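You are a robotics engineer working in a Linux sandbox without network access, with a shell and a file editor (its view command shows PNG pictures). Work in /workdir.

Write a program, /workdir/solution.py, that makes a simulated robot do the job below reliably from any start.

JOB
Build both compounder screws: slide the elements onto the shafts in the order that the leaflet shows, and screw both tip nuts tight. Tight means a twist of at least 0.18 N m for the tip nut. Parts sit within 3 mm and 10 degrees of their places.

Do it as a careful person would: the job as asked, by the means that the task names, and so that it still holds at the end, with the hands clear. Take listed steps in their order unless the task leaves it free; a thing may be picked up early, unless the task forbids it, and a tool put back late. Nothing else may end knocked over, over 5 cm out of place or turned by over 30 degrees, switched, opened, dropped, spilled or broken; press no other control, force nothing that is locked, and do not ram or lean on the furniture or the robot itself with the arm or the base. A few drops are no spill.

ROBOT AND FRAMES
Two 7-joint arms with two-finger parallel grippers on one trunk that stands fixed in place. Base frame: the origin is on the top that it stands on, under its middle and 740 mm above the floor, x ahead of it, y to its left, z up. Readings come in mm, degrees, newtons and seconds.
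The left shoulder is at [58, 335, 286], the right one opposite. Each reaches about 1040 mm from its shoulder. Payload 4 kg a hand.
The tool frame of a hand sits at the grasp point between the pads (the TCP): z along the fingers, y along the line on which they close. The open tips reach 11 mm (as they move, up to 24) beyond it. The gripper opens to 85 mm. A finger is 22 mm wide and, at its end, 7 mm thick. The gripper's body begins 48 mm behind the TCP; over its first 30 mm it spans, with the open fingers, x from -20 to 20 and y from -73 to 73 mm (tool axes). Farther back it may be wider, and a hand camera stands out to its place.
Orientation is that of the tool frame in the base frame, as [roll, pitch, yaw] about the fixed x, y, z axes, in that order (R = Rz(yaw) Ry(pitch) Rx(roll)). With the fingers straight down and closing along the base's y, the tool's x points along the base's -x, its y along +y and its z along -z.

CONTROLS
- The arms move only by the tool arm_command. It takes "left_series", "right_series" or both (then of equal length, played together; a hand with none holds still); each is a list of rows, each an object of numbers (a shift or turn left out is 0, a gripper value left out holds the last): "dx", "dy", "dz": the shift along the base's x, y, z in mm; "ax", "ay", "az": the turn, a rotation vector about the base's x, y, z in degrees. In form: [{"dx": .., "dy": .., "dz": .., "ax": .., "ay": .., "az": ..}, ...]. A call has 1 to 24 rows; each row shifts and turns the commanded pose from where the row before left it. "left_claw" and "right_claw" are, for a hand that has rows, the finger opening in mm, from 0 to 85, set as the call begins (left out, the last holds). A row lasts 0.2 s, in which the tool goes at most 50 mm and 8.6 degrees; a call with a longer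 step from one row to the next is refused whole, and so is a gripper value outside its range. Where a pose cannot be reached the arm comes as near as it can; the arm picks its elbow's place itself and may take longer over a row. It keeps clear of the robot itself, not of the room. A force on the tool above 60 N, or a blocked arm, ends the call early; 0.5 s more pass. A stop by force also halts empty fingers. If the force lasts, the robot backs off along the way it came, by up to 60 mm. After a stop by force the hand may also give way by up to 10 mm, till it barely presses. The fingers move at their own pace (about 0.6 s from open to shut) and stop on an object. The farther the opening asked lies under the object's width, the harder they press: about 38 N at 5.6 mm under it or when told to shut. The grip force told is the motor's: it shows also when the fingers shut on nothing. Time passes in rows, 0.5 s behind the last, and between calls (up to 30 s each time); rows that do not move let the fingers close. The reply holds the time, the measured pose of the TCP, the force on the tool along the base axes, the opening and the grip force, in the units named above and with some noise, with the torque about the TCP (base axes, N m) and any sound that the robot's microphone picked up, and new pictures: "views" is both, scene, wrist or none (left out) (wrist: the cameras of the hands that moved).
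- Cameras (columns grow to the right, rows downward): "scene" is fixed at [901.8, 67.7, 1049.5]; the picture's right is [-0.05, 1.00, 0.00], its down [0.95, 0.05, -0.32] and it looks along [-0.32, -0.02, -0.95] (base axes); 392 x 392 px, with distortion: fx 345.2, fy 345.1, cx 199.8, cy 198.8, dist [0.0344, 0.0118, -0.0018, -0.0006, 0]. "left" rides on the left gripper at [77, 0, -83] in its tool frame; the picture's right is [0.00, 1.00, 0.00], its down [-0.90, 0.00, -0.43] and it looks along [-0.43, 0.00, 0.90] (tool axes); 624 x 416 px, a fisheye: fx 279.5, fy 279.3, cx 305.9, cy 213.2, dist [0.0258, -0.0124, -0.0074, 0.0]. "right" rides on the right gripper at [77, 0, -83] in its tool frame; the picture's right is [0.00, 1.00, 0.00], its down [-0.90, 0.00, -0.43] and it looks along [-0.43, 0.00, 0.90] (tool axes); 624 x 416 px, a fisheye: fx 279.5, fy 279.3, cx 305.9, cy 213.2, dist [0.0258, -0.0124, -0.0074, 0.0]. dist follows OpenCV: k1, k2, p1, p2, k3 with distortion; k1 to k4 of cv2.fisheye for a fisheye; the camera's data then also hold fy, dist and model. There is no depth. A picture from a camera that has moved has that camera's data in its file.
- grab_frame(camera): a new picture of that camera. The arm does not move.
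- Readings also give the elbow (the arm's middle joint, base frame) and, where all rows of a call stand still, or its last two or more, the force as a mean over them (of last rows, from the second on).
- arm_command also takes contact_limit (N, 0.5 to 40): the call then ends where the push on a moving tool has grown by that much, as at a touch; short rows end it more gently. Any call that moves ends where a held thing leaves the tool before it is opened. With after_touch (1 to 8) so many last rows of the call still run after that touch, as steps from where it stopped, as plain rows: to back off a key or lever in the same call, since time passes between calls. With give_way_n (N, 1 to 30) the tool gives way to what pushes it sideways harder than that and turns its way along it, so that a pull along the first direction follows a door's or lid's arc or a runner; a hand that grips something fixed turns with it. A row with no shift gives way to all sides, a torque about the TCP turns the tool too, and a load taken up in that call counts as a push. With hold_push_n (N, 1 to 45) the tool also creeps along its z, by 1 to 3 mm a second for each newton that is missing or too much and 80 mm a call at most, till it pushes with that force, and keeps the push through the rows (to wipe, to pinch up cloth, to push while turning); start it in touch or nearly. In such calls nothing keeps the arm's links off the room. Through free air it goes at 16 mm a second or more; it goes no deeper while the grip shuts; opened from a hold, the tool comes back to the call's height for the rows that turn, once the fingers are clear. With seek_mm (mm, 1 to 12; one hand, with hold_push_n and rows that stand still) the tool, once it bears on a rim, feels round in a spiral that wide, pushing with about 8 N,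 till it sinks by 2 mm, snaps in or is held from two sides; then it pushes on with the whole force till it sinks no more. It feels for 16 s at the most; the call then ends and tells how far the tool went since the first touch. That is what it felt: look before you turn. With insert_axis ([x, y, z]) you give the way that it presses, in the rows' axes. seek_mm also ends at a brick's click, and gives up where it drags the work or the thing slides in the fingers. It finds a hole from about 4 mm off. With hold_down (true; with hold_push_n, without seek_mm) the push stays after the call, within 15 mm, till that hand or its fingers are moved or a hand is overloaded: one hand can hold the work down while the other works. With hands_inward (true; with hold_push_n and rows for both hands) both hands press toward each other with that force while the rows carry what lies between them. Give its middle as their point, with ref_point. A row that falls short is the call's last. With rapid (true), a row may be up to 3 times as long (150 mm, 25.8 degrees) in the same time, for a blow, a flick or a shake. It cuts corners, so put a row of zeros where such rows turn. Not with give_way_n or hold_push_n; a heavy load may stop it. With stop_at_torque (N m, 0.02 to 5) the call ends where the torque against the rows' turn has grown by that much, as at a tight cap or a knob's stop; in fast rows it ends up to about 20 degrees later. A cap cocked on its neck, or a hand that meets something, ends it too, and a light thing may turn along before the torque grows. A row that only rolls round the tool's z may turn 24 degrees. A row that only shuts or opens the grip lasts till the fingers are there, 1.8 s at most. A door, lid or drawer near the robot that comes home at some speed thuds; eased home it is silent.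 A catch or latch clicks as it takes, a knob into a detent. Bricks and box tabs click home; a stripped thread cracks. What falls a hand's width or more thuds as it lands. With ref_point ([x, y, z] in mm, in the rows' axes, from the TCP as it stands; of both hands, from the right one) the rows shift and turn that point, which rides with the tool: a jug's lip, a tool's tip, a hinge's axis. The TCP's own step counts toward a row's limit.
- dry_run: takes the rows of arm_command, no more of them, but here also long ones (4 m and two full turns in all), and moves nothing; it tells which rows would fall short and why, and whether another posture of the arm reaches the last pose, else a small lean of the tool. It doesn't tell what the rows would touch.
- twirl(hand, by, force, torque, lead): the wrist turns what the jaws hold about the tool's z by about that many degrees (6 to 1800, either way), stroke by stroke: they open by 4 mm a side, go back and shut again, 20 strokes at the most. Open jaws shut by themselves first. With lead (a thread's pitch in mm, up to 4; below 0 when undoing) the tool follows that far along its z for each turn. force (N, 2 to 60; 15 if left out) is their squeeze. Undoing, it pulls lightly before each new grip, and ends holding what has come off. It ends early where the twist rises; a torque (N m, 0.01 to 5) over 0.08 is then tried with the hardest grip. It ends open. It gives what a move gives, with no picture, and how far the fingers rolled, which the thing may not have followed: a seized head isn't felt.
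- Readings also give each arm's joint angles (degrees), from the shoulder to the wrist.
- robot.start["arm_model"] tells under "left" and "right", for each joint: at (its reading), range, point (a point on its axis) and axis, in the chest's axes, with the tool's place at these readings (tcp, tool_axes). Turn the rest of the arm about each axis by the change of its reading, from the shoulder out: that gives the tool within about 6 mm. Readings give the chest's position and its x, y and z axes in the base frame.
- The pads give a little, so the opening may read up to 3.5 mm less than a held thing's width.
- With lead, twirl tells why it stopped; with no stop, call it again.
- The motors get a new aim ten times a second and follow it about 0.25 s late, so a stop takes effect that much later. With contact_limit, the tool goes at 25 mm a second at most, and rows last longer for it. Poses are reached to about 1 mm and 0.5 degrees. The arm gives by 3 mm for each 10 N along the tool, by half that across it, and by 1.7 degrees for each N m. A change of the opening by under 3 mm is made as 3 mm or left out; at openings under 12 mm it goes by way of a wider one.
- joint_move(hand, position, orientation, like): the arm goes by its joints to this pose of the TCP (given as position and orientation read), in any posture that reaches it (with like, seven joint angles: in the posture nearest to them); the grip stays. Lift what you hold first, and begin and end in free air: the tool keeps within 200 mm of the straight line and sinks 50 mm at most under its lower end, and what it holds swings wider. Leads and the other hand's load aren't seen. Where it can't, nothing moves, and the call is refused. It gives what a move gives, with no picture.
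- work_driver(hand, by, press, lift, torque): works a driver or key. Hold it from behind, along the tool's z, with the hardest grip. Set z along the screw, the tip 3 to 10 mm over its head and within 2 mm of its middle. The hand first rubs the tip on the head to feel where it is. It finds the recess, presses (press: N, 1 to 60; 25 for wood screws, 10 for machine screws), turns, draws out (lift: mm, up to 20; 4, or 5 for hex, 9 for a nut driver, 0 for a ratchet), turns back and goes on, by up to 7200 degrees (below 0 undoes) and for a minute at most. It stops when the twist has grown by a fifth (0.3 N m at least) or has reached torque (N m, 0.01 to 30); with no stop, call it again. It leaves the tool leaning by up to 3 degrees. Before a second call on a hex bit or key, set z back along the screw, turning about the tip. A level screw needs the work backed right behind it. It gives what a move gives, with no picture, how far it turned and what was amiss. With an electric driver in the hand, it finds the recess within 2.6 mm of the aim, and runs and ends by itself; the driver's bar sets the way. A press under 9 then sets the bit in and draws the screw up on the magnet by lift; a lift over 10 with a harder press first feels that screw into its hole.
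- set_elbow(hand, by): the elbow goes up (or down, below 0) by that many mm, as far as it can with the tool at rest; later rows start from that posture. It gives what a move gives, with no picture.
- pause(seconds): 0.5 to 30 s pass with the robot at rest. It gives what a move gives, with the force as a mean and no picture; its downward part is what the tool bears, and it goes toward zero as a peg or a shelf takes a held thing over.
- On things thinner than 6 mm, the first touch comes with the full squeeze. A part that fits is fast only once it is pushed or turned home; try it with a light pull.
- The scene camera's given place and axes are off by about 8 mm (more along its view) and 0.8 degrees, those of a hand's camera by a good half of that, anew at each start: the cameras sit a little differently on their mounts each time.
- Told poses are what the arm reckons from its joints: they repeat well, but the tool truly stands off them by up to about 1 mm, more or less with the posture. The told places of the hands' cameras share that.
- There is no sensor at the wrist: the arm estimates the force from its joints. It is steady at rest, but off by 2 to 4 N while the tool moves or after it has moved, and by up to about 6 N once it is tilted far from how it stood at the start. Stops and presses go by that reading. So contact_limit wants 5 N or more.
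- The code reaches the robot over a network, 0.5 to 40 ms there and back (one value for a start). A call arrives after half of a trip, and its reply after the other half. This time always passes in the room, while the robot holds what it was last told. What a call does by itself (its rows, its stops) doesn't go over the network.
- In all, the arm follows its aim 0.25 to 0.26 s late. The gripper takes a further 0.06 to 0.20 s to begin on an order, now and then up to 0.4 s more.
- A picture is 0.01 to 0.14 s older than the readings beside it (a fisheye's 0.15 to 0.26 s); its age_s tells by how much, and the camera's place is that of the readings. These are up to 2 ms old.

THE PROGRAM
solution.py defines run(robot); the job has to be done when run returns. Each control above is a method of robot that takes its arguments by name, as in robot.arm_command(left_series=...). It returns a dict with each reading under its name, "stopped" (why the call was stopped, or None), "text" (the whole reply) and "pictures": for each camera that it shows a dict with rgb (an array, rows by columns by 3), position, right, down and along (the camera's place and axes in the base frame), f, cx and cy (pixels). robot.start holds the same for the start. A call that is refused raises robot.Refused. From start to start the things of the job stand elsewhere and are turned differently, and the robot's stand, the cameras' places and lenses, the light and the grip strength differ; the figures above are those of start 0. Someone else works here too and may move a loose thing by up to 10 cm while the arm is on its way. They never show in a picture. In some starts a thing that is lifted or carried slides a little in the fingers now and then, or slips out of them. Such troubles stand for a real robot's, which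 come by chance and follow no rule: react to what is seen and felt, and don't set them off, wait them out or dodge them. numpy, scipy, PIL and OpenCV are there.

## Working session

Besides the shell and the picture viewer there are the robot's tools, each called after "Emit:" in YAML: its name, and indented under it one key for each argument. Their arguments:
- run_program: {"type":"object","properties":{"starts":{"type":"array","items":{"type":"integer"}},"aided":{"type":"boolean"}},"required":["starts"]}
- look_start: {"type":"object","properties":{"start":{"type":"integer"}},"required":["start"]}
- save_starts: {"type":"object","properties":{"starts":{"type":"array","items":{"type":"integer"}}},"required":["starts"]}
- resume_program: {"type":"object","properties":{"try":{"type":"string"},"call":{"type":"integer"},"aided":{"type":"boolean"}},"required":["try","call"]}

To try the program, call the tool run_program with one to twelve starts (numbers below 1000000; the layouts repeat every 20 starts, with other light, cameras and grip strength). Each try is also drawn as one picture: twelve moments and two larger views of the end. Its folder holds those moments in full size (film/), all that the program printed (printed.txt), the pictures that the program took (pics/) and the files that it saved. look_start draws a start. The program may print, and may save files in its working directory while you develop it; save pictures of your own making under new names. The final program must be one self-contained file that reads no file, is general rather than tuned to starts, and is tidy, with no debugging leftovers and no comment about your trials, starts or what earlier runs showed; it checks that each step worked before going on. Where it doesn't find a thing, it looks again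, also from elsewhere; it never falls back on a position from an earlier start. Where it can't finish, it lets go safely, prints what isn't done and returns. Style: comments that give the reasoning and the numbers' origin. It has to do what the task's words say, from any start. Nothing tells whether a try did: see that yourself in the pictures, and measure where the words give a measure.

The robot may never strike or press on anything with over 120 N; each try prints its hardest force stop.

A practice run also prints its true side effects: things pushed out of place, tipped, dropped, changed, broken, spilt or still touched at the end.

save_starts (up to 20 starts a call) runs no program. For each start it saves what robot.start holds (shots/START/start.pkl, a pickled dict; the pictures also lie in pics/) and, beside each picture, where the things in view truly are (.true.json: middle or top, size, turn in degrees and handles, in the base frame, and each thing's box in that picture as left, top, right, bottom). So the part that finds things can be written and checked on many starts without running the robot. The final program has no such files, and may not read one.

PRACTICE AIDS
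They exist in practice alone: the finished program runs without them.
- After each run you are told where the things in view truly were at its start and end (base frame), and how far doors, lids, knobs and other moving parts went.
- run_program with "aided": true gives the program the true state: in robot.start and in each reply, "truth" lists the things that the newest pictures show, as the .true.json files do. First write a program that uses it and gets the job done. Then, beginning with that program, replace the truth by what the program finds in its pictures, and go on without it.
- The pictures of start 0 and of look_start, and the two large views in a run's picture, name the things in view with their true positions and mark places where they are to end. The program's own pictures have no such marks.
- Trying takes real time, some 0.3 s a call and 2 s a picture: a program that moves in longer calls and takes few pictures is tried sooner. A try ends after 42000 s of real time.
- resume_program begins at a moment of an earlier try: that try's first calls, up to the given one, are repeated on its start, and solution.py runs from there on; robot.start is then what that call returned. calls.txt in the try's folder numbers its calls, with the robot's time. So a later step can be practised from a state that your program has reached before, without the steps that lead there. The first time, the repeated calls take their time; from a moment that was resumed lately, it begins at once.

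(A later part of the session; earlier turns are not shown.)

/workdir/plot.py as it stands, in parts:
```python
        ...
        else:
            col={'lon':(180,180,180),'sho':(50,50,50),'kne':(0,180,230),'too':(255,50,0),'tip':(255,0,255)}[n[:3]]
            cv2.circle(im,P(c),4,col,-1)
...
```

```bash
cd /workdir; cat > tab.py <<'E'
import json,pickle,numpy as np,collections
for s in range(20):
    d=pickle.load(open(f'shots/{s}/start.pkl','rb'))
    th={}
    for c in ('scene','left','right'):
        for t in json.load(open(f'shots/{s}/pics/000_{c}.true.json'))['things']:
            th[(t['name'],tuple(t['centre']))]=t
    st=[t for t in th.values() if 'stand' in t['name']][0]
    lf=([t for t in th.values() if 'leaflet' in t['name']]+[dict(centre=0,yaw=0)])[0]
    print(s,len(th),'stand',st['centre'],st['yaw'],'leaf',lf['centre'],lf['yaw'],'L',d['left_position'],'R',d['right_position'],'cam',d['pictures']['scene']['position'],d['pictures']['scene']['f'])
    for t in th.values():
        if t['name'][:3] not in('lon','sho','kne','too','tip','scr','com') or t['tilt']: print('   ',t)
E
python3 tab.py; sed -i "s/}\[n\[:3\]\]/}.get(n[:3],(0,255,0))/" plot.py; python3 plot.py
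```

```text
0 16 stand [595.0, -11.0, 88.0] 2.0 leaf [272.0, 279.0, 133.0] 41.0 L [478.2, 257.6, 292.0] R [499.4, -335.5, 292.3] cam [ 901.8   67.7 1049.5] 345.2
1 16 stand [592.0, -17.0, 88.0] 142.0 leaf [317.0, 288.0, 133.0] 40.0 L [400.0, 226.9, 333.8] R [443.0, -125.9, 267.7] cam [ 849.2   29.4 1101.4] 363.6
2 16 stand [424.0, 113.0, 88.0] 48.0 leaf [300.0, 309.0, 133.0] 52.0 L [505.6, 400.0, 286.2] R [449.7, -95.2, 253.0] cam [ 668.1 -261.  1067.4] 364.8
3 16 stand [544.0, -59.0, 88.0] -24.0 leaf [345.0, 316.0, 133.0] 36.0 L [500.4, 209.5, 264.8] R [498.4, -335.6, 264.5] cam [ 914.   -17.  1057.1] 333.3
4 16 stand [412.0, 89.0, 88.0] -143.0 leaf [323.0, 292.0, 133.0] 44.0 L [430.5, 331.9, 347.8] R [443.1, -124.1, 321.0] cam [ 643.  -301.9 1084.2] 333.3
5 16 stand [442.0, -230.0, 88.0] 133.0 leaf [343.0, -334.0, 133.0] 132.0 L [538.8, 70.5, 282.3] R [464.6, -421.3, 352.0] cam [ 897.2   -9.2 1050.5] 350.5
6 16 stand [443.0, 153.0, 88.0] 36.0 leaf [244.0, 235.0, 133.0] 40.0 L [445.7, 311.0, 294.6] R [453.0, -79.2, 292.4] cam [ 811.3 -321.2 1412. ] 471.7
7 16 stand [431.0, 35.0, 88.0] -56.0 leaf [217.0, -69.0, 133.0] 90.0 L [395.2, 235.4, 316.7] R [437.2, -143.9, 288.2] cam [ 825.9  173.9 1077.7] 294.7
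8 16 stand [463.0, 152.0, 88.0] -145.0 leaf [315.0, 295.0, 133.0] 47.0 L [459.5, 290.3, 304.0] R [367.6, -78.4, 324.5] cam [ 852.  -188.8 1085.6] 316.0
9 16 stand [430.0, 102.0, 88.0] 48.0 leaf [332.0, 306.0, 133.0] 56.0 L [442.0, 316.2, 330.5] R [368.6, -71.6, 339.9] cam [ 905.4  -85.9 1116.6] 293.3
10 16 stand [419.0, 110.0, 88.0] 51.0 leaf 0 0 L [510.3, 364.4, 300.5] R [446.8, -108.2, 251.5] cam [ 901.5   52.7 1049.7] 309.8
    {'name': 'first element tray', 'centre': [268.0, -150.0, 6.0], 'size': [270.0, 255.0, 12.0], 'yaw': 42.0, 'tilt': 0, 'foot_top_z': [0.0, 12.0], 'box': [92, -95, 448, 168]}
11 16 stand [412.0, 103.0, 88.0] 63.0 leaf [343.0, 332.0, 133.0] 41.0 L [360.5, 286.0, 333.6] R [499.1, -335.2, 244.9] cam [ 658.5 -222.5 1082.6] 346.3
12 16 stand [415.0, 101.0, 88.0] 50.0 leaf [323.0, 336.0, 133.0] 51.0 L [546.6, 345.6, 260.8] R [449.2, -97.9, 288.1] cam [ 695.3 -350.6 1432.9] 470.6
13 16 stand [432.0, -28.0, 88.0] 103.0 leaf 0 0 L [413.8, 198.9, 356.4] R [427.7, -168.7, 292.5] cam [ 747.5  152.3 1055.5] 358.7
    {'name': 'first element tray', 'centre': [505.0, -305.0, 6.0], 'size': [270.0, 255.0, 12.0], 'yaw': 90.0, 'tilt': 0, 'foot_top_z': [0.0, 12.0], 'box': [113, 110, 302, 276]}
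14 16 stand [407.0, 111.0, 88.0] 45.0 leaf [322.0, 325.0, 133.0] 52.0 L [386.0, 251.1, 335.1] R [439.5, -134.7, 350.1] cam [ 795.2  -16.3 1107.1] 314.1
15 16 stand [446.0, 116.0, 88.0] -132.0 leaf [257.0, 243.0, 133.0] 45.0 L [442.5, 316.0, 324.3] R [376.3, -13.4, 290.4] cam [ 870.9    5.1 1072.3] 341.6
16 16 stand [443.0, 125.0, 88.0] 53.0 leaf [234.0, 224.0, 133.0] 48.0 L [441.4, 316.1, 263.1] R [374.3, -42.2, 316.3] cam [ 402.  -741.6  726.8] 349.8
17 16 stand [435.0, 121.0, 88.0] -109.0 leaf 0 0 L [476.2, 259.6, 323.3] R [365.9, -85.9, 333.5] cam [1036.2 -137.9 1375.5] 515.0
    {'name': 'first element tray', 'centre': [282.0, -153.0, 6.0], 'size': [270.0, 255.0, 12.0], 'yaw': 46.0, 'tilt': 0, 'foot_top_z': [0.0, 12.0], 'box': [137, -33, 397, 205]}
18 16 stand [450.0, 146.0, 88.0] 29.0 leaf [288.0, 272.0, 133.0] 39.0 L [545.8, 342.2, 288.2] R [368.0, -77.5, 357.9] cam [ 725.5  -82.  1136.8] 301.5
19 16 stand [441.0, 112.0, 88.0] -157.0 leaf 0 0 L [487.7, 425.5, 359.7] R [446.3, -110.7, 282.0] cam [ 674.8 -314.3 1388.4] 479.7
    {'name': 'first element tray', 'centre': [283.0, -148.0, 6.0], 'size': [270.0, 255.0, 12.0], 'yaw': 45.0, 'tilt': 0, 'foot_top_z': [0.0, 12.0], 'box': [119, -86, 439, 170]}
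```

View /workdir/v/lay.png

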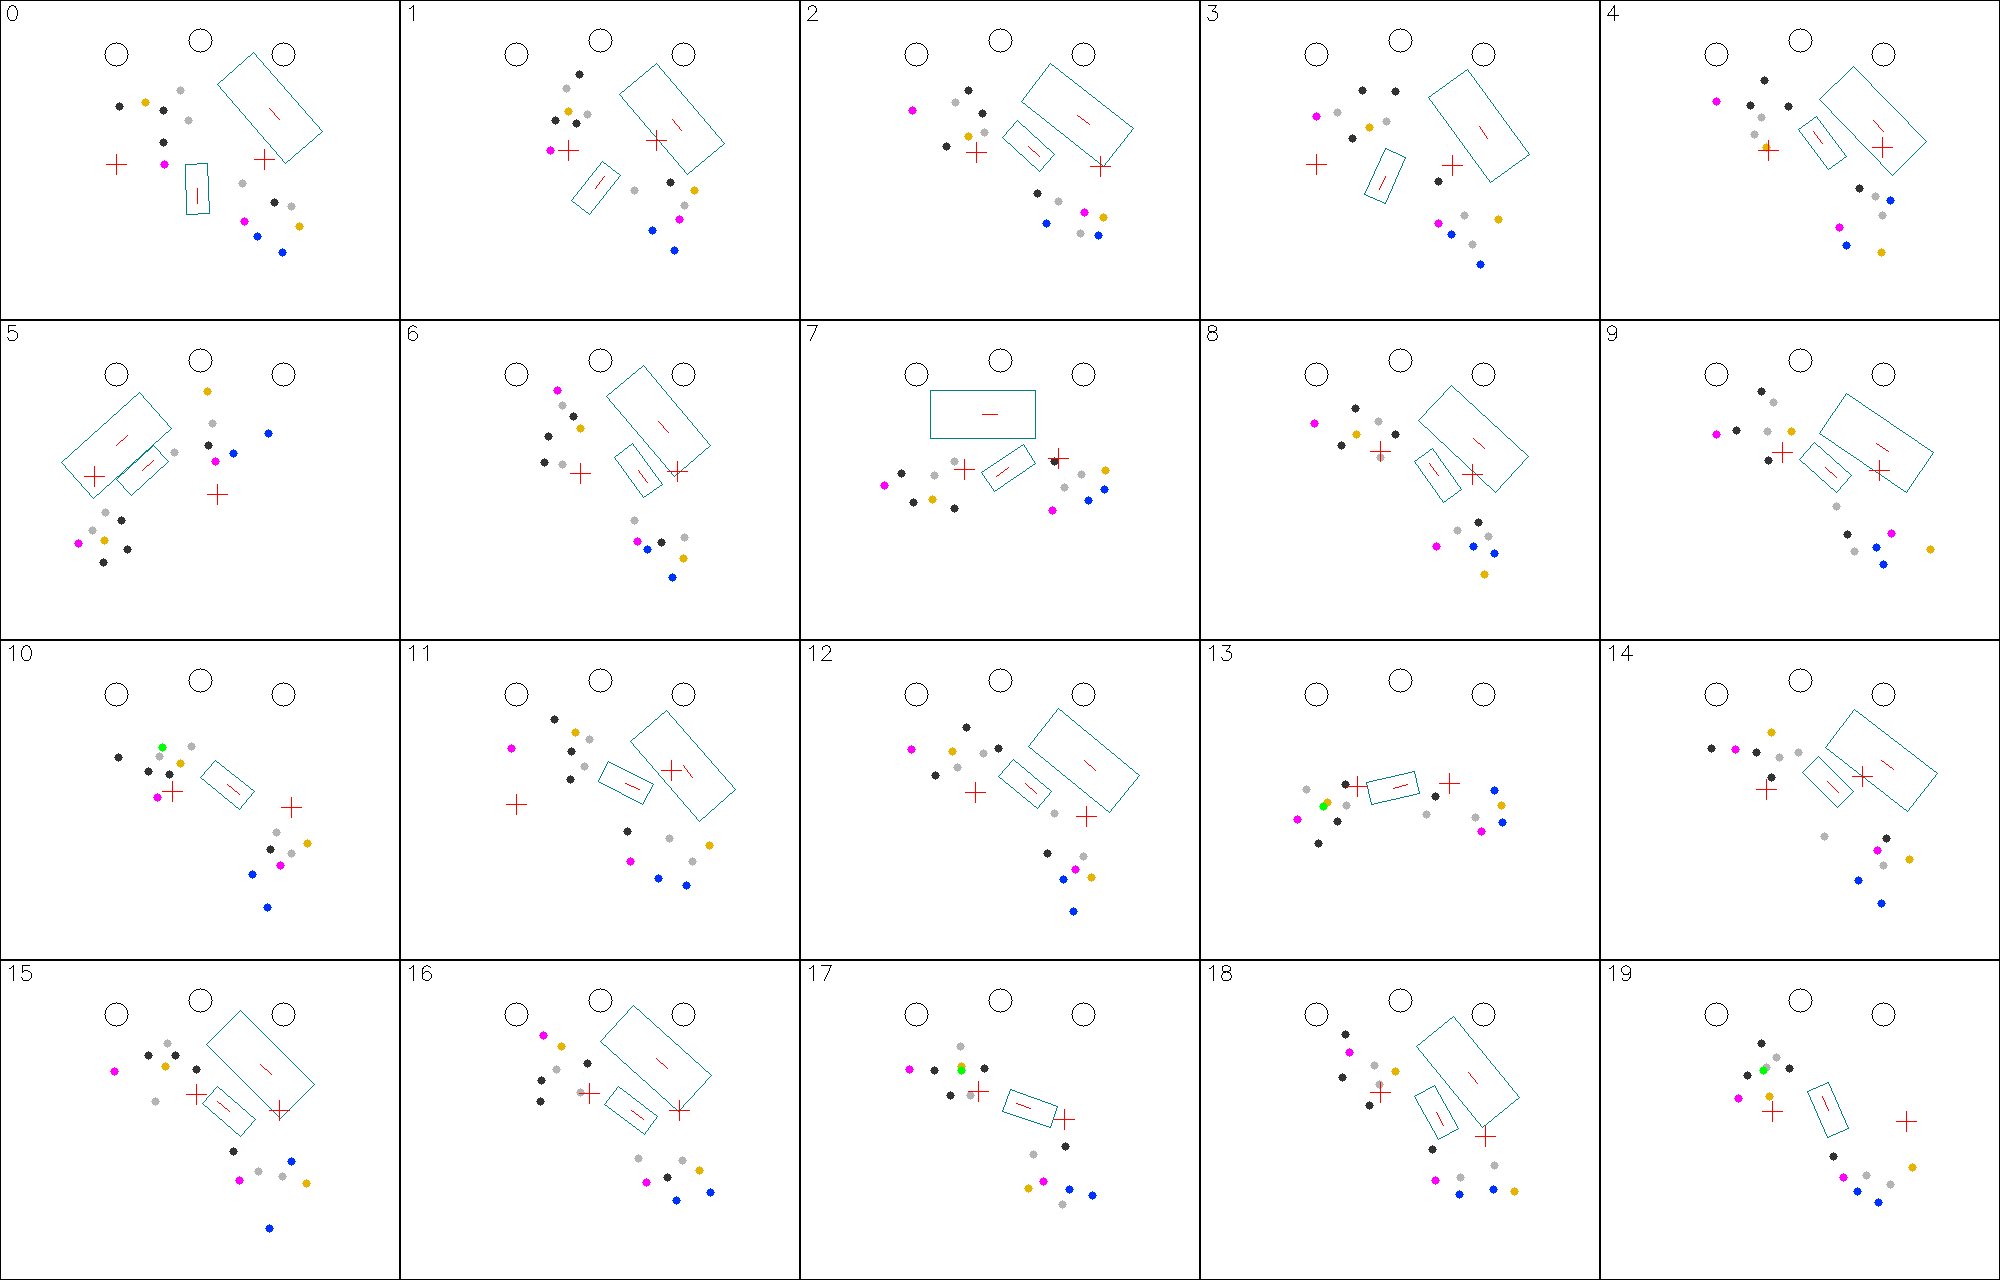

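```bash
cd /workdir; mkdir -p dev; cat > dev/base.py <<'E'
import numpy as np, cv2, pickle, time
from scipy.spatial.transform import Rotation as Rot

def down(yaw, tilt=0.0):
    """fingers down; camera looks toward azimuth yaw; tilt raises the view"""
    return (Rot.from_euler('z', yaw, degrees=True) * Rot.from_euler('y', 180 - tilt, degrees=True))

class Bot:
    def __init__(s, robot):
        s.r = robot; s.last = robot.start; s.log = []; s.n = 0
    def call(s, name, **k):
        r = getattr(s.r, name)(**k)
        if 'left_position' in r: s.last = r
        return r
    def pos(s, h): return np.array(s.last[h + '_position'])
    def rot(s, h): return Rot.from_euler('xyz', s.last[h + '_orientation'], degrees=True)
    def move(s, h, p=None, R=None, claw=None, step=40, turn=8, **k):
        p0, R0 = s.pos(h), s.rot(h)
        d = np.zeros(3) if p is None else np.array(p, float) - p0
        a = np.zeros(3) if R is None else (R * R0.inv()).as_rotvec(degrees=True)
        n = int(max(1, np.ceil(np.linalg.norm(d) / step), np.ceil(np.linalg.norm(a) / turn)))
        row = dict(zip(('dx', 'dy', 'dz', 'ax', 'ay', 'az'), map(float, np.r_[d, a] / n)))
        while n > 0:
            m = min(n, 24); n -= m
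            kw = {h + '_series': [row] * m, **k}
            if claw is not None: kw[h + '_claw'] = claw
            r = s.call('arm_command', **kw)
            if r['stopped']: print('STOP', r['stopped']); break
        return r
    def snap(s, cam, tag=''):
        r = s.r.grab_frame(camera=cam)
        p = dict(r['pictures'][cam]); p['tag'] = tag; p['cam'] = cam
        p['read'] = {k: v for k, v in s.last.items() if k not in ('pictures',)}
        p['truth'] = r.get('truth')
        s.log.append(p)
        return p
    def show(s, h, tag=''):
        l = s.last
        print(tag, 't', l['time_s'], l[h + '_position'], l[h + '_orientation'], 'F', l[h + '_contact_force'], 'M', l[h + '_moment'], 'w', l[h + '_gripper_width'], l[h + '_finger_force'], 'q', l[h + '_joint angles'], l['stopped'])
    def save(s):
        pickle.dump(s.log, open('log.pkl', 'wb'))
E
cat > dev/e1.py <<'E'
def run(robot):
    b = Bot(robot)
    print(robot.start.keys()); print(robot.start['truth'])
    h='right'
    b.move(h, [500,-150,330], down(60)); print(b.last['text'])
    b.move(h, [480,50,330], down(131)); b.show(h)
    b.move('left', [650,400,330]); b.show('left')
    b.snap(h,'leaf')
    c=np.array([272,279.]); n=np.array([.656,-.755]); u=np.array([.755,.656])
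    for z,off in((290,60),(190,110)):
      for k in(-130,-40,50,140):
        p=c+n*off+u*k
        b.move(h,[p[0],p[1],z],down(131,25)); b.show(h); b.snap(h,'leaf')
    b.move(h,[480,100,300],down(90)); b.show(h)
    for yaw,z in ((90,230),(90,200),(45,200),(0,200),(0,260)):
        b.move(h,[545,-13,z],down(yaw)); b.show(h); b.snap(h,'shaft')
    r=robot.grab_frame(camera='right'); print(r.keys(), r['text'])
    r=robot.dry_run(right_series=[dict(dx=300),dict(dx=500),dict(az=170)]); print(r)
    b.save()
E
cat dev/base.py dev/e1.py > solution.py
```

```text
(no output)
```

Emit:
run_program:
  starts: [0]
  aided: true

```text
start 0: the program ran to its end; ended at 19 s after 33 calls; force stops 0; side effects: none; picture: runs/003_start0/film.png
truly, at the start (base frame, mm): screw shaft stand middle [595.0, -11.0, 88.0], turned 2.0 degrees; long conveying element middle [201.0, -78.0, 19.0], turned 171.0 degrees; long conveying element middle [574.0, 169.0, 15.0], turned -75.0 degrees; short conveying element middle [283.0, -146.0, 13.0], turned -122.0 degrees; short conveying element middle [266.0, -322.0, 9.0], turned -58.0 degrees; kneading block middle [248.0, -219.0, 17.0], turned 37.0 degrees; kneading block middle [746.0, 397.0, 17.0], turned 41.0 degrees; long conveying element middle [321.0, -46.0, 19.0], turned 176.0 degrees; long conveying element middle [664.0, 364.0, 19.0], turned -42.0 degrees; toothed mixing element middle [784.0, 231.0, 12.0], turned 41.0 degrees; toothed mixing element middle [848.0, 331.0, 12.0], turned 157.0 degrees; short conveying element middle [648.0, 299.0, 13.0], turned 42.0 degrees; short conveying element middle [409.0, -147.0, 13.0], turned -41.0 degrees; tip nut middle [724.0, 179.0, 18.0], turned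 41.0 degrees; tip nut middle [498.0, -143.0, 14.0], turned -123.0 degrees; compounder screw leaflet middle [272.0, 279.0, 133.0], turned 41.0 degrees
truly, at the end (base frame, mm): screw shaft stand middle [595.0, -11.0, 88.0], turned 2.0 degrees; long conveying element middle [201.0, -78.0, 19.0], turned 171.0 degrees; long conveying element middle [574.0, 169.0, 15.0], turned -75.0 degrees; short conveying element middle [283.0, -146.0, 13.0], turned -122.0 degrees; short conveying element middle [266.0, -322.0, 9.0], turned -58.0 degrees; kneading block middle [248.0, -219.0, 17.0], turned 37.0 degrees; kneading block middle [746.0, 397.0, 17.0], turned 41.0 degrees; long conveying element middle [321.0, -46.0, 19.0], turned 176.0 degrees; long conveying element middle [664.0, 364.0, 19.0], turned -42.0 degrees; toothed mixing element middle [784.0, 231.0, 12.0], turned 41.0 degrees; toothed mixing element middle [848.0, 331.0, 12.0], turned 157.0 degrees; short conveying element middle [648.0, 299.0, 13.0], turned 42.0 degrees; short conveying element middle [409.0, -147.0, 13.0], turned -41.0 degrees; tip nut middle [724.0, 179.0, 18.0], turned 41.0 degrees; tip nut middle [498.0, -143.0, 14.0], turned -123.0 degrees; second element tray middle [735.0, 288.0, 6.0], turned 41.0 degrees
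: 'row 1, 2, 3 (row 1: joint 4 at its end (1 is at the shoulder); short by 182.0 mm and 0.0 degrees; no clear posture reaches the last pose from here)', 'truth': [{'name': 'screw shaft stand', 'centre': [595.0, -11.0, 88.0], 'size': [200.0, 90.0, 177.0], 'yaw': 2.0, 'tilt': 0, 'foot_top_z': [0.0, 177.0]}, {'name': 'long conveying element', 'centre': [201.0, -78.0, 19.0], 'size': [35.0, 35.0, 30.0], 'yaw': 171.0, 'tilt': 0, 'foot_top_z': [4.0, 34.0]}, {'name': 'long conveying element', 'centre': [574.0, 169.0, 15.0], 'size': [35.0, 35.0, 30.0], 'yaw': -75.0, 'tilt': 0, 'foot_top_z': [0.0, 30.0]}, {'name': 'short conveying element', 'centre': [283.0, -146.0, 13.0], 'size': [35.0, 35.0, 18.0], 'yaw': -122.0, 'tilt': 0, 'foot_top_z': [4.0, 22.0]}, {'name': 'short conveying element', 'centre': [266.0, -322.0, 9.0], 'size': [35.0, 35.0, 18.0], 'yaw': -58.0, 'tilt': 0, 'foot_top_z': [0.0, 18.0]}, {'name': 'kneading block', 'centre': [248.0, -219.0, 17.0], 'size': [35.0, 35.0, 25.0], 'yaw': 37.0, 'tilt': 0, 'foot_top_z': [4.0, 29.0]}, {'name': 'kneading block', 'centre': [746.0, 397.0, 17.0], 'size': [35.0, 35.0, 25.0], 'yaw': 41.0, 'tilt': 0, 'foot_top_z': [4.0, 29.0]}, {'name': 'long conveying element', 'centre': [321.0, -46.0, 19.0], 'size': [35.0, 35.0, 30.0], 'yaw': 176.0, 'tilt': 0, 'foot_top_z': [4.0, 34.0]}, {'name': 'long conveying element', 'centre': [664.0, 364.0, 19.0], 'size': [35.0, 35.0, 30.0], 'yaw': -42.0, 'tilt': 0, 'foot_top_z': [4.0, 34.0]}, {'name': 'toothed mixing element', 'centre': [784.0, 231.0, 12.0], 'size': [35.0, 35.0, 16.0], 'yaw': 41.0, 'tilt': 0, 'foot_top_z': [4.0, 20.0]}, {'name': 'toothed mixing element', 'centre': [848.0, 331.0, 12.0], 'size': [35.0, 35.0, 16.0], 'yaw': 157.0, 'tilt': 0, 'foot_top_z': [4.0, 20.0]}, {'name': 'short conveying element',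 'centre': [648.0, 299.0, 13.0], 'size': [35.0, 35.0, 18.0], 'yaw': 42.0, 'tilt': 0, 'foot_top_z': [4.0, 22.0]}, {'name': 'short conveying element', 'centre': [409.0, -147.0, 13.0], 'size': [35.0, 35.0, 18.0], 'yaw': -41.0, 'tilt': 0, 'foot_top_z': [4.0, 22.0]}, {'name': 'tip nut', 'centre': [724.0, 179.0, 18.0], 'size': [27.0, 27.0, 27.0], 'yaw': 41.0, 'tilt': 0, 'foot_top_z': [4.0, 31.0]}, {'name': 'tip nut', 'centre': [498.0, -143.0, 14.0], 'size': [27.0, 27.0, 27.0], 'yaw': -123.0, 'tilt': 0, 'foot_top_z': [0.0, 27.0]}, {'name': 'second element tray', 'centre': [735.0, 288.0, 6.0], 'size': [270.0, 255.0, 12.0], 'yaw': 41.0, 'tilt': 0, 'foot_top_z': [0.0, 12.0]}], 'pictures': {}}
```

```bash
cd /workdir; ls runs/003_start0 runs/003_start0/pics; cut -c1-260 runs/003_start0/printed.txt; head -20 runs/003_start0/calls.txt | cut -c1-200
```

```text
runs/003_start0:
calls.txt
film
film.png
log.pkl
pics
printed.txt
solution.py

runs/003_start0/pics:
000_left.json
000_left.png
000_right.json
000_right.png
000_scene.json
000_scene.png
004_right.json
004_right.png
007_right.json
007_right.png
009_right.json
009_right.png
011_right.json
011_right.png
013_right.json
013_right.png
015_right.json
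015_right.png
017_right.json
017_right.png
019_right.json
019_right.png
022_right.json
022_right.png
025_right.json
025_right.png
027_right.json
027_right.png
029_right.json
029_right.png
032_right.json
032_right.png
034_right.json
034_right.png
035_right.json
035_right.png
dict_keys(['stopped', 'text', 'time_s', 'left_position', 'left_orientation', 'left_contact_force', 'left_moment', 'left_gripper_width', 'left_finger_force', 'left_joint angles', 'left_elbow', 'right_position', 'right_orientation', 'right_contact_force', 'right
[{'name': 'screw shaft stand', 'centre': [595.0, -11.0, 88.0], 'size': [200.0, 90.0, 177.0], 'yaw': 2.0, 'tilt': 0, 'foot_top_z': [0.0, 177.0]}, {'name': 'long conveying element', 'centre': [201.0, -78.0, 19.0], 'size': [35.0, 35.0, 30.0], 'yaw': 171.0, 'tilt'
time_s: 2.1
left_position: [478.2, 257.6, 292.0]
left_orientation: [180.0, 0.0, 180.0]
left_contact_force: [0.0, 0.0, 0.0]
left_moment: [0.0, 0.0, 0.0]
left_gripper_width: 85.2
left_finger_force: 0.0
left_joint angles: [-26.6, 25.7, -54.6, 87.8, 21.2, 77.5, 150.0]
left_elbow: [215.1, 417.1, 666.9]
right_position: [500.4, -149.1, 329.8]
right_orientation: [180.0, 0.0, -119.7]
right_contact_force: [0.8, -0.7, -1.0]
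right_moment: [0.17, 0.16, 0.06]
right_gripper_width: 85.2
right_finger_force: 0.1
right_joint angles: [-14.2, 52.2, -96.1, 71.8, 54.7, 105.8, 175.6]
right_elbow: [374.9, -423.0, 549.1]
right joints allow a turn about the tool's z of: [360.0, 0.0]
chest position: [0.1, 0.0, 285.9]
chest axes: [[1.0, 0.0, 0.0], [0.0, 1.0, 0.0], [0.0, 0.0, 1.0]]
 t 3.0 [496.8, -122.5, 329.8] [179.9, 0.1, -110.5] F [0.2, -0.1, -0.4] M [0.09, 0.11, 0.0] w 85.2 0.0 q [-7.1, 62.0, -111.5, 70.3, 67.8, 117.4, 175.4] None
 t 4.8 [649.5, 399.5, 329.6] [-179.8, -0.2, 180.0] F [1.5, 2.5, -0.6] M [-0.39, 0.15, 0.02] w 85.2 0.1 q [-20.3, 47.8, -46.0, 38.7, 32.7, 101.9, 173.0] None
 t 7.2 [260.0, 100.7, 296.4] [178.1, 21.0, -60.3] F [-0.2, -0.5, 1.0] M [0.22, 0.08, 0.03] w 85.2 0.1 q [26.7, 82.4, -138.9, 89.3, 79.0, 117.4, 175.6] None
 t 8.0 [259.9, 102.9, 296.3] [178.1, 21.0, -60.4] F [0.5, -1.6, -0.3] M [0.44, 0.26, 0.09] w 85.2 0.1 q [26.8, 82.3, -138.7, 89.0, 79.2, 117.3, 175.7] None
 t 8.7 [260.0, 103.9, 295.3] [178.1, 21.0, -60.4] F [0.3, -2.2, -0.8] M [0.48, 0.24, 0.0] w 85.2 0.1 q [26.9, 82.4, -138.6, 89.0, 79.3, 117.2, 175.8] None
 t 9.4 [259.8, 105.6, 295.0] [178.3, 21.4, -60.8] F [0.1, -1.5, 0.2] M [0.28, 0.17, -0.01] w 85.2 0.1 q [26.7, 82.5, -138.6, 89.4, 79.6, 116.7, 175.4] None
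 t 10.1 [257.0, 104.9, 283.6] [178.6, 21.9, -59.7] F [0.9, -0.5, 1.0] M [0.2, 0.3, 0.11] w 85.2 0.0 q [27.3, 84.7, -139.7, 91.4, 80.9, 117.2, 175.4] None
 t 10.8 [256.8, 106.2, 281.5] [178.6, 21.9, -59.7] F [0.7, 0.0, 1.3] M [0.14, 0.19, 0.05] w 85.2 0.0 q [27.3, 84.9, -139.5, 91.5, 81.1, 117.1, 175.4] None
 t 11.6 [257.7, 107.4, 280.2] [178.6, 21.9, -59.7] F [0.7, -0.7, 1.2] M [0.28, 0.17, 0.01] w 85.2 0.1 q [27.3, 85.0, -139.3, 91.4, 81.3, 117.0, 175.7] None
 t 12.3 [257.9, 108.3, 279.1] [178.6, 21.9, -59.7] F [1.2, 0.9, 1.2] M [0.1, 0.32, 0.07] w 85.2 0.0 q [27.4, 85.1, -139.2, 91.4, 81.4, 116.9, 175.8] None
 t 13.0 [270.7, 106.6, 280.3] [178.5, 20.7, -62.3] F [0.9, -0.4, 1.6] M [0.12, 0.19, 0.04] w 85.2 0.0 q [26.5, 84.3, -138.4, 90.1, 81.8, 117.3, 175.3] None
 t 13.7 [286.0, 99.3, 277.0] [178.4, 19.2, -64.3] F [0.4, 0.0, 1.5] M [0.16, 0.18, 0.05] w 85.2 0.1 q [25.1, 84.0, -137.5, 89.4, 81.8, 117.9, 175.3] None
 t 14.4 [296.9, 93.2, 273.7] [178.2, 18.7, -65.9] F [-0.7, 0.2, 0.5] M [0.11, 0.14, -0.07] w 85.2 0.0 q [23.3, 83.8, -136.4, 89.4, 81.4, 117.3, 175.4] None
 t 16.8 [545.3, -13.1, 199.1] [-179.9, -0.5, -134.8] F [0.6, -1.1, -0.6] M [0.2, 0.17, 0.01] w 85.2 0.0 q [5.9, 70.3, -94.7, 63.3, 74.0, 103.2, 153.4] None
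 t 18.5 [545.3, -13.0, 200.9] [-179.9, 0.0, 179.7] F [-0.2, -0.1, -0.7] M [0.08, 0.18, -0.01] w 85.2 0.0 q [5.5, 67.9, -90.3, 63.6, 70.1, 100.0, 108.8] None
 t 19.4 [544.8, -12.9, 260.3] [180.0, 0.1, 179.9] F [0.4, 0.3, -0.8] M [0.04, 0.22, 0.06] w 85.2 0.1 q [7.5, 62.0, -88.5, 56.5, 65.5, 103.8, 113.3] None
dict_keys(['stopped', 'text', 'taken', 'truth', 'pictures']) taken
{'stopped': None, 'text': 'right hand would fall short: row 1, 2, 3 (row 1: joint 4 at its end (1 is at the shoulder); short by 182.0 mm and 0.0 degrees; no clear posture reaches the last pose from here)', 'right hand would fall short': 'row 1, 2, 3 (row 1: jo
1 2.1 s arm_command
2 3.0 s arm_command
3 4.8 s arm_command
4 4.8 s grab_frame
5 7.2 s arm_command
6 7.2 s grab_frame
7 8.0 s arm_command
8 8.0 s grab_frame
9 8.7 s arm_command
10 8.7 s grab_frame
11 9.4 s arm_command
12 9.4 s grab_frame
13 10.1 s arm_command
14 10.1 s grab_frame
15 10.8 s arm_command
16 10.8 s grab_frame
17 11.6 s arm_command
18 11.6 s grab_frame
19 12.3 s arm_command
20 12.3 s grab_frame
```

View /workdir/runs/003_start0/film.png

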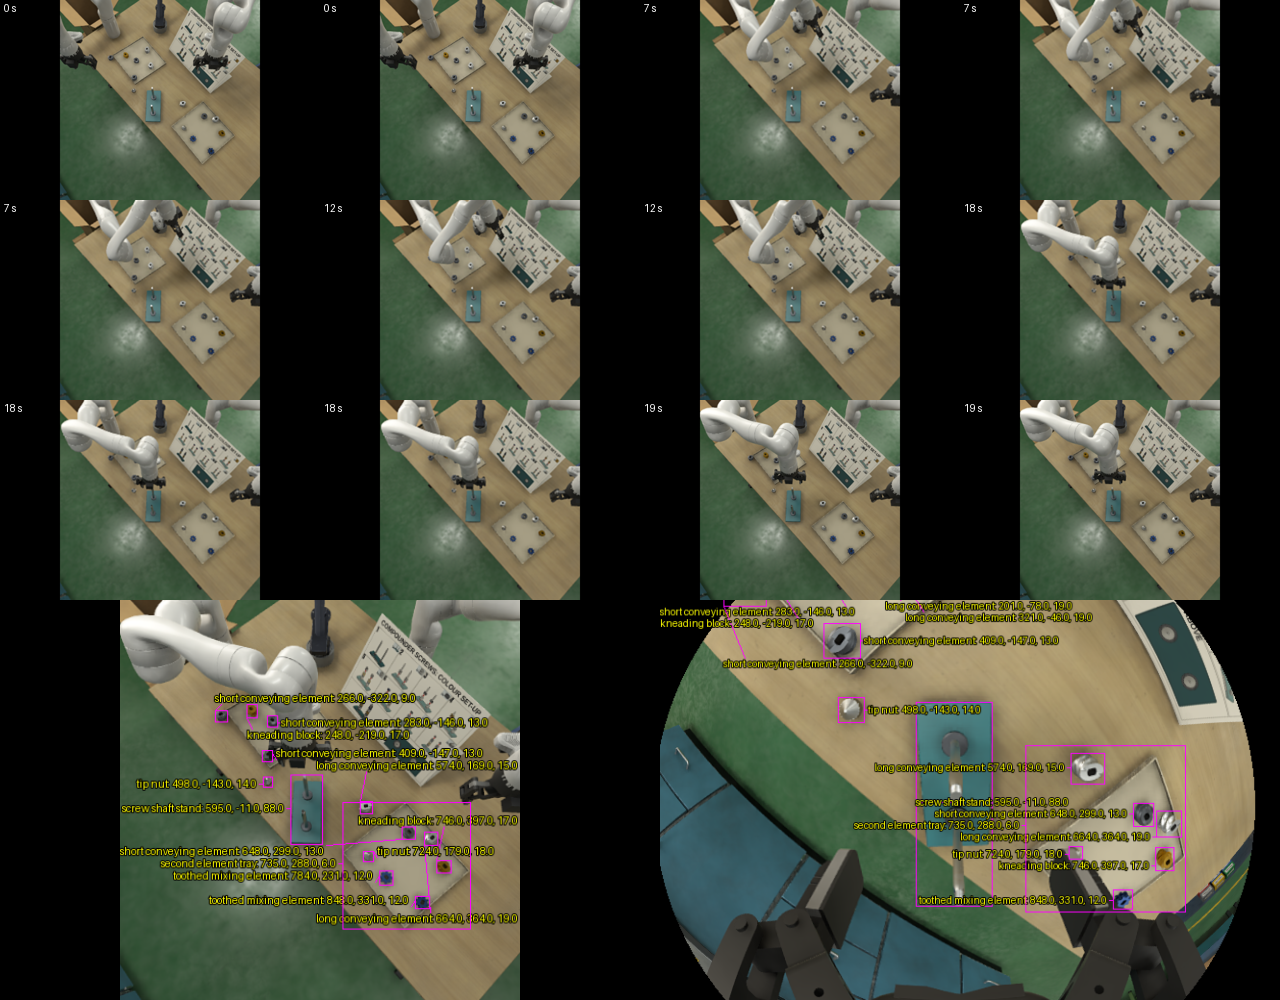

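```bash
cd /workdir; cat > dev/cam.py <<'E'
import numpy as np, cv2
def axes(p): return np.array([p['right'],p['down'],p['along']],float)
def project(p,X):
    c=(np.asarray(X,float)-p['position'])@axes(p).T
    k=p['dist']
    if p['model']=='fisheye':
        r=np.hypot(c[...,0],c[...,1])+1e-9; t=np.arctan2(r,c[...,2])
        d=t*(1+k[0]*t**2+k[1]*t**4+k[2]*t**6+k[3]*t**8)/r
        x,y=c[...,0]*d,c[...,1]*d
    else:
        a,b=c[...,0]/c[...,2],c[...,1]/c[...,2]; r2=a*a+b*b
        d=1+k[0]*r2+k[1]*r2**2+k[4]*r2**3
        x=a*d+2*k[2]*a*b+k[3]*(r2+2*a*a); y=b*d+k[2]*(r2+2*b*b)+2*k[3]*a*b
    return np.stack([p['f']*x+p['cx'],p['fy']*y+p['cy']],-1)
def plane(p,o,u,v,w,h,s):
    a,b=np.meshgrid(np.arange(-w/2,w/2,s),np.arange(-h/2,h/2,s))
    X=np.array(o)+a[...,None]*np.array(u)+b[...,None]*np.array(v)
    m=project(p,X).astype(np.float32)
    return cv2.remap(p['rgb'],m[...,0],m[...,1],cv2.INTER_CUBIC)
def grid(ims,n):
    ims=list(ims)
    while len(ims)%n: ims.append(ims[0]*0)
    return np.vstack([np.hstack(ims[i:i+n]) for i in range(0,len(ims),n)])
def wr(f,im): cv2.imwrite(f,np.ascontiguousarray(im[...,::-1]) if im.ndim==3 else im)
E
python3 - <<'E'
import sys; sys.path.insert(0,'dev')
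from cam import *
import pickle
L=pickle.load(open('runs/003_start0/log.pkl','rb'))
wr('v/a.png',grid([L[i]['rgb'] for i in (0,1,11,12,13,14) if i<len(L)],3))
print(len(L))
ims=[]
import json
for s in (2,11,12,1,4,14):
    d=pickle.load(open(f'shots/{s}/start.pkl','rb'))
    t=[t for t in json.load(open(f'shots/{s}/pics/000_scene.true.json'))['things'] if 'leaf' in t['name']][0]
    a=np.radians(t['yaw']);u=np.array([np.cos(a),np.sin(a),0]);n=np.array([u[1],-u[0],0])
    v=n*np.sin(np.radians(30))-np.array([0,0,1])*np.cos(np.radians(30))
    ims.append(plane(d['pictures']['scene'],np.array(t['centre'])+n*10,u,v,460,340,0.7))
wr('v/b.png',grid(ims,3))
E
```

```text
14
```

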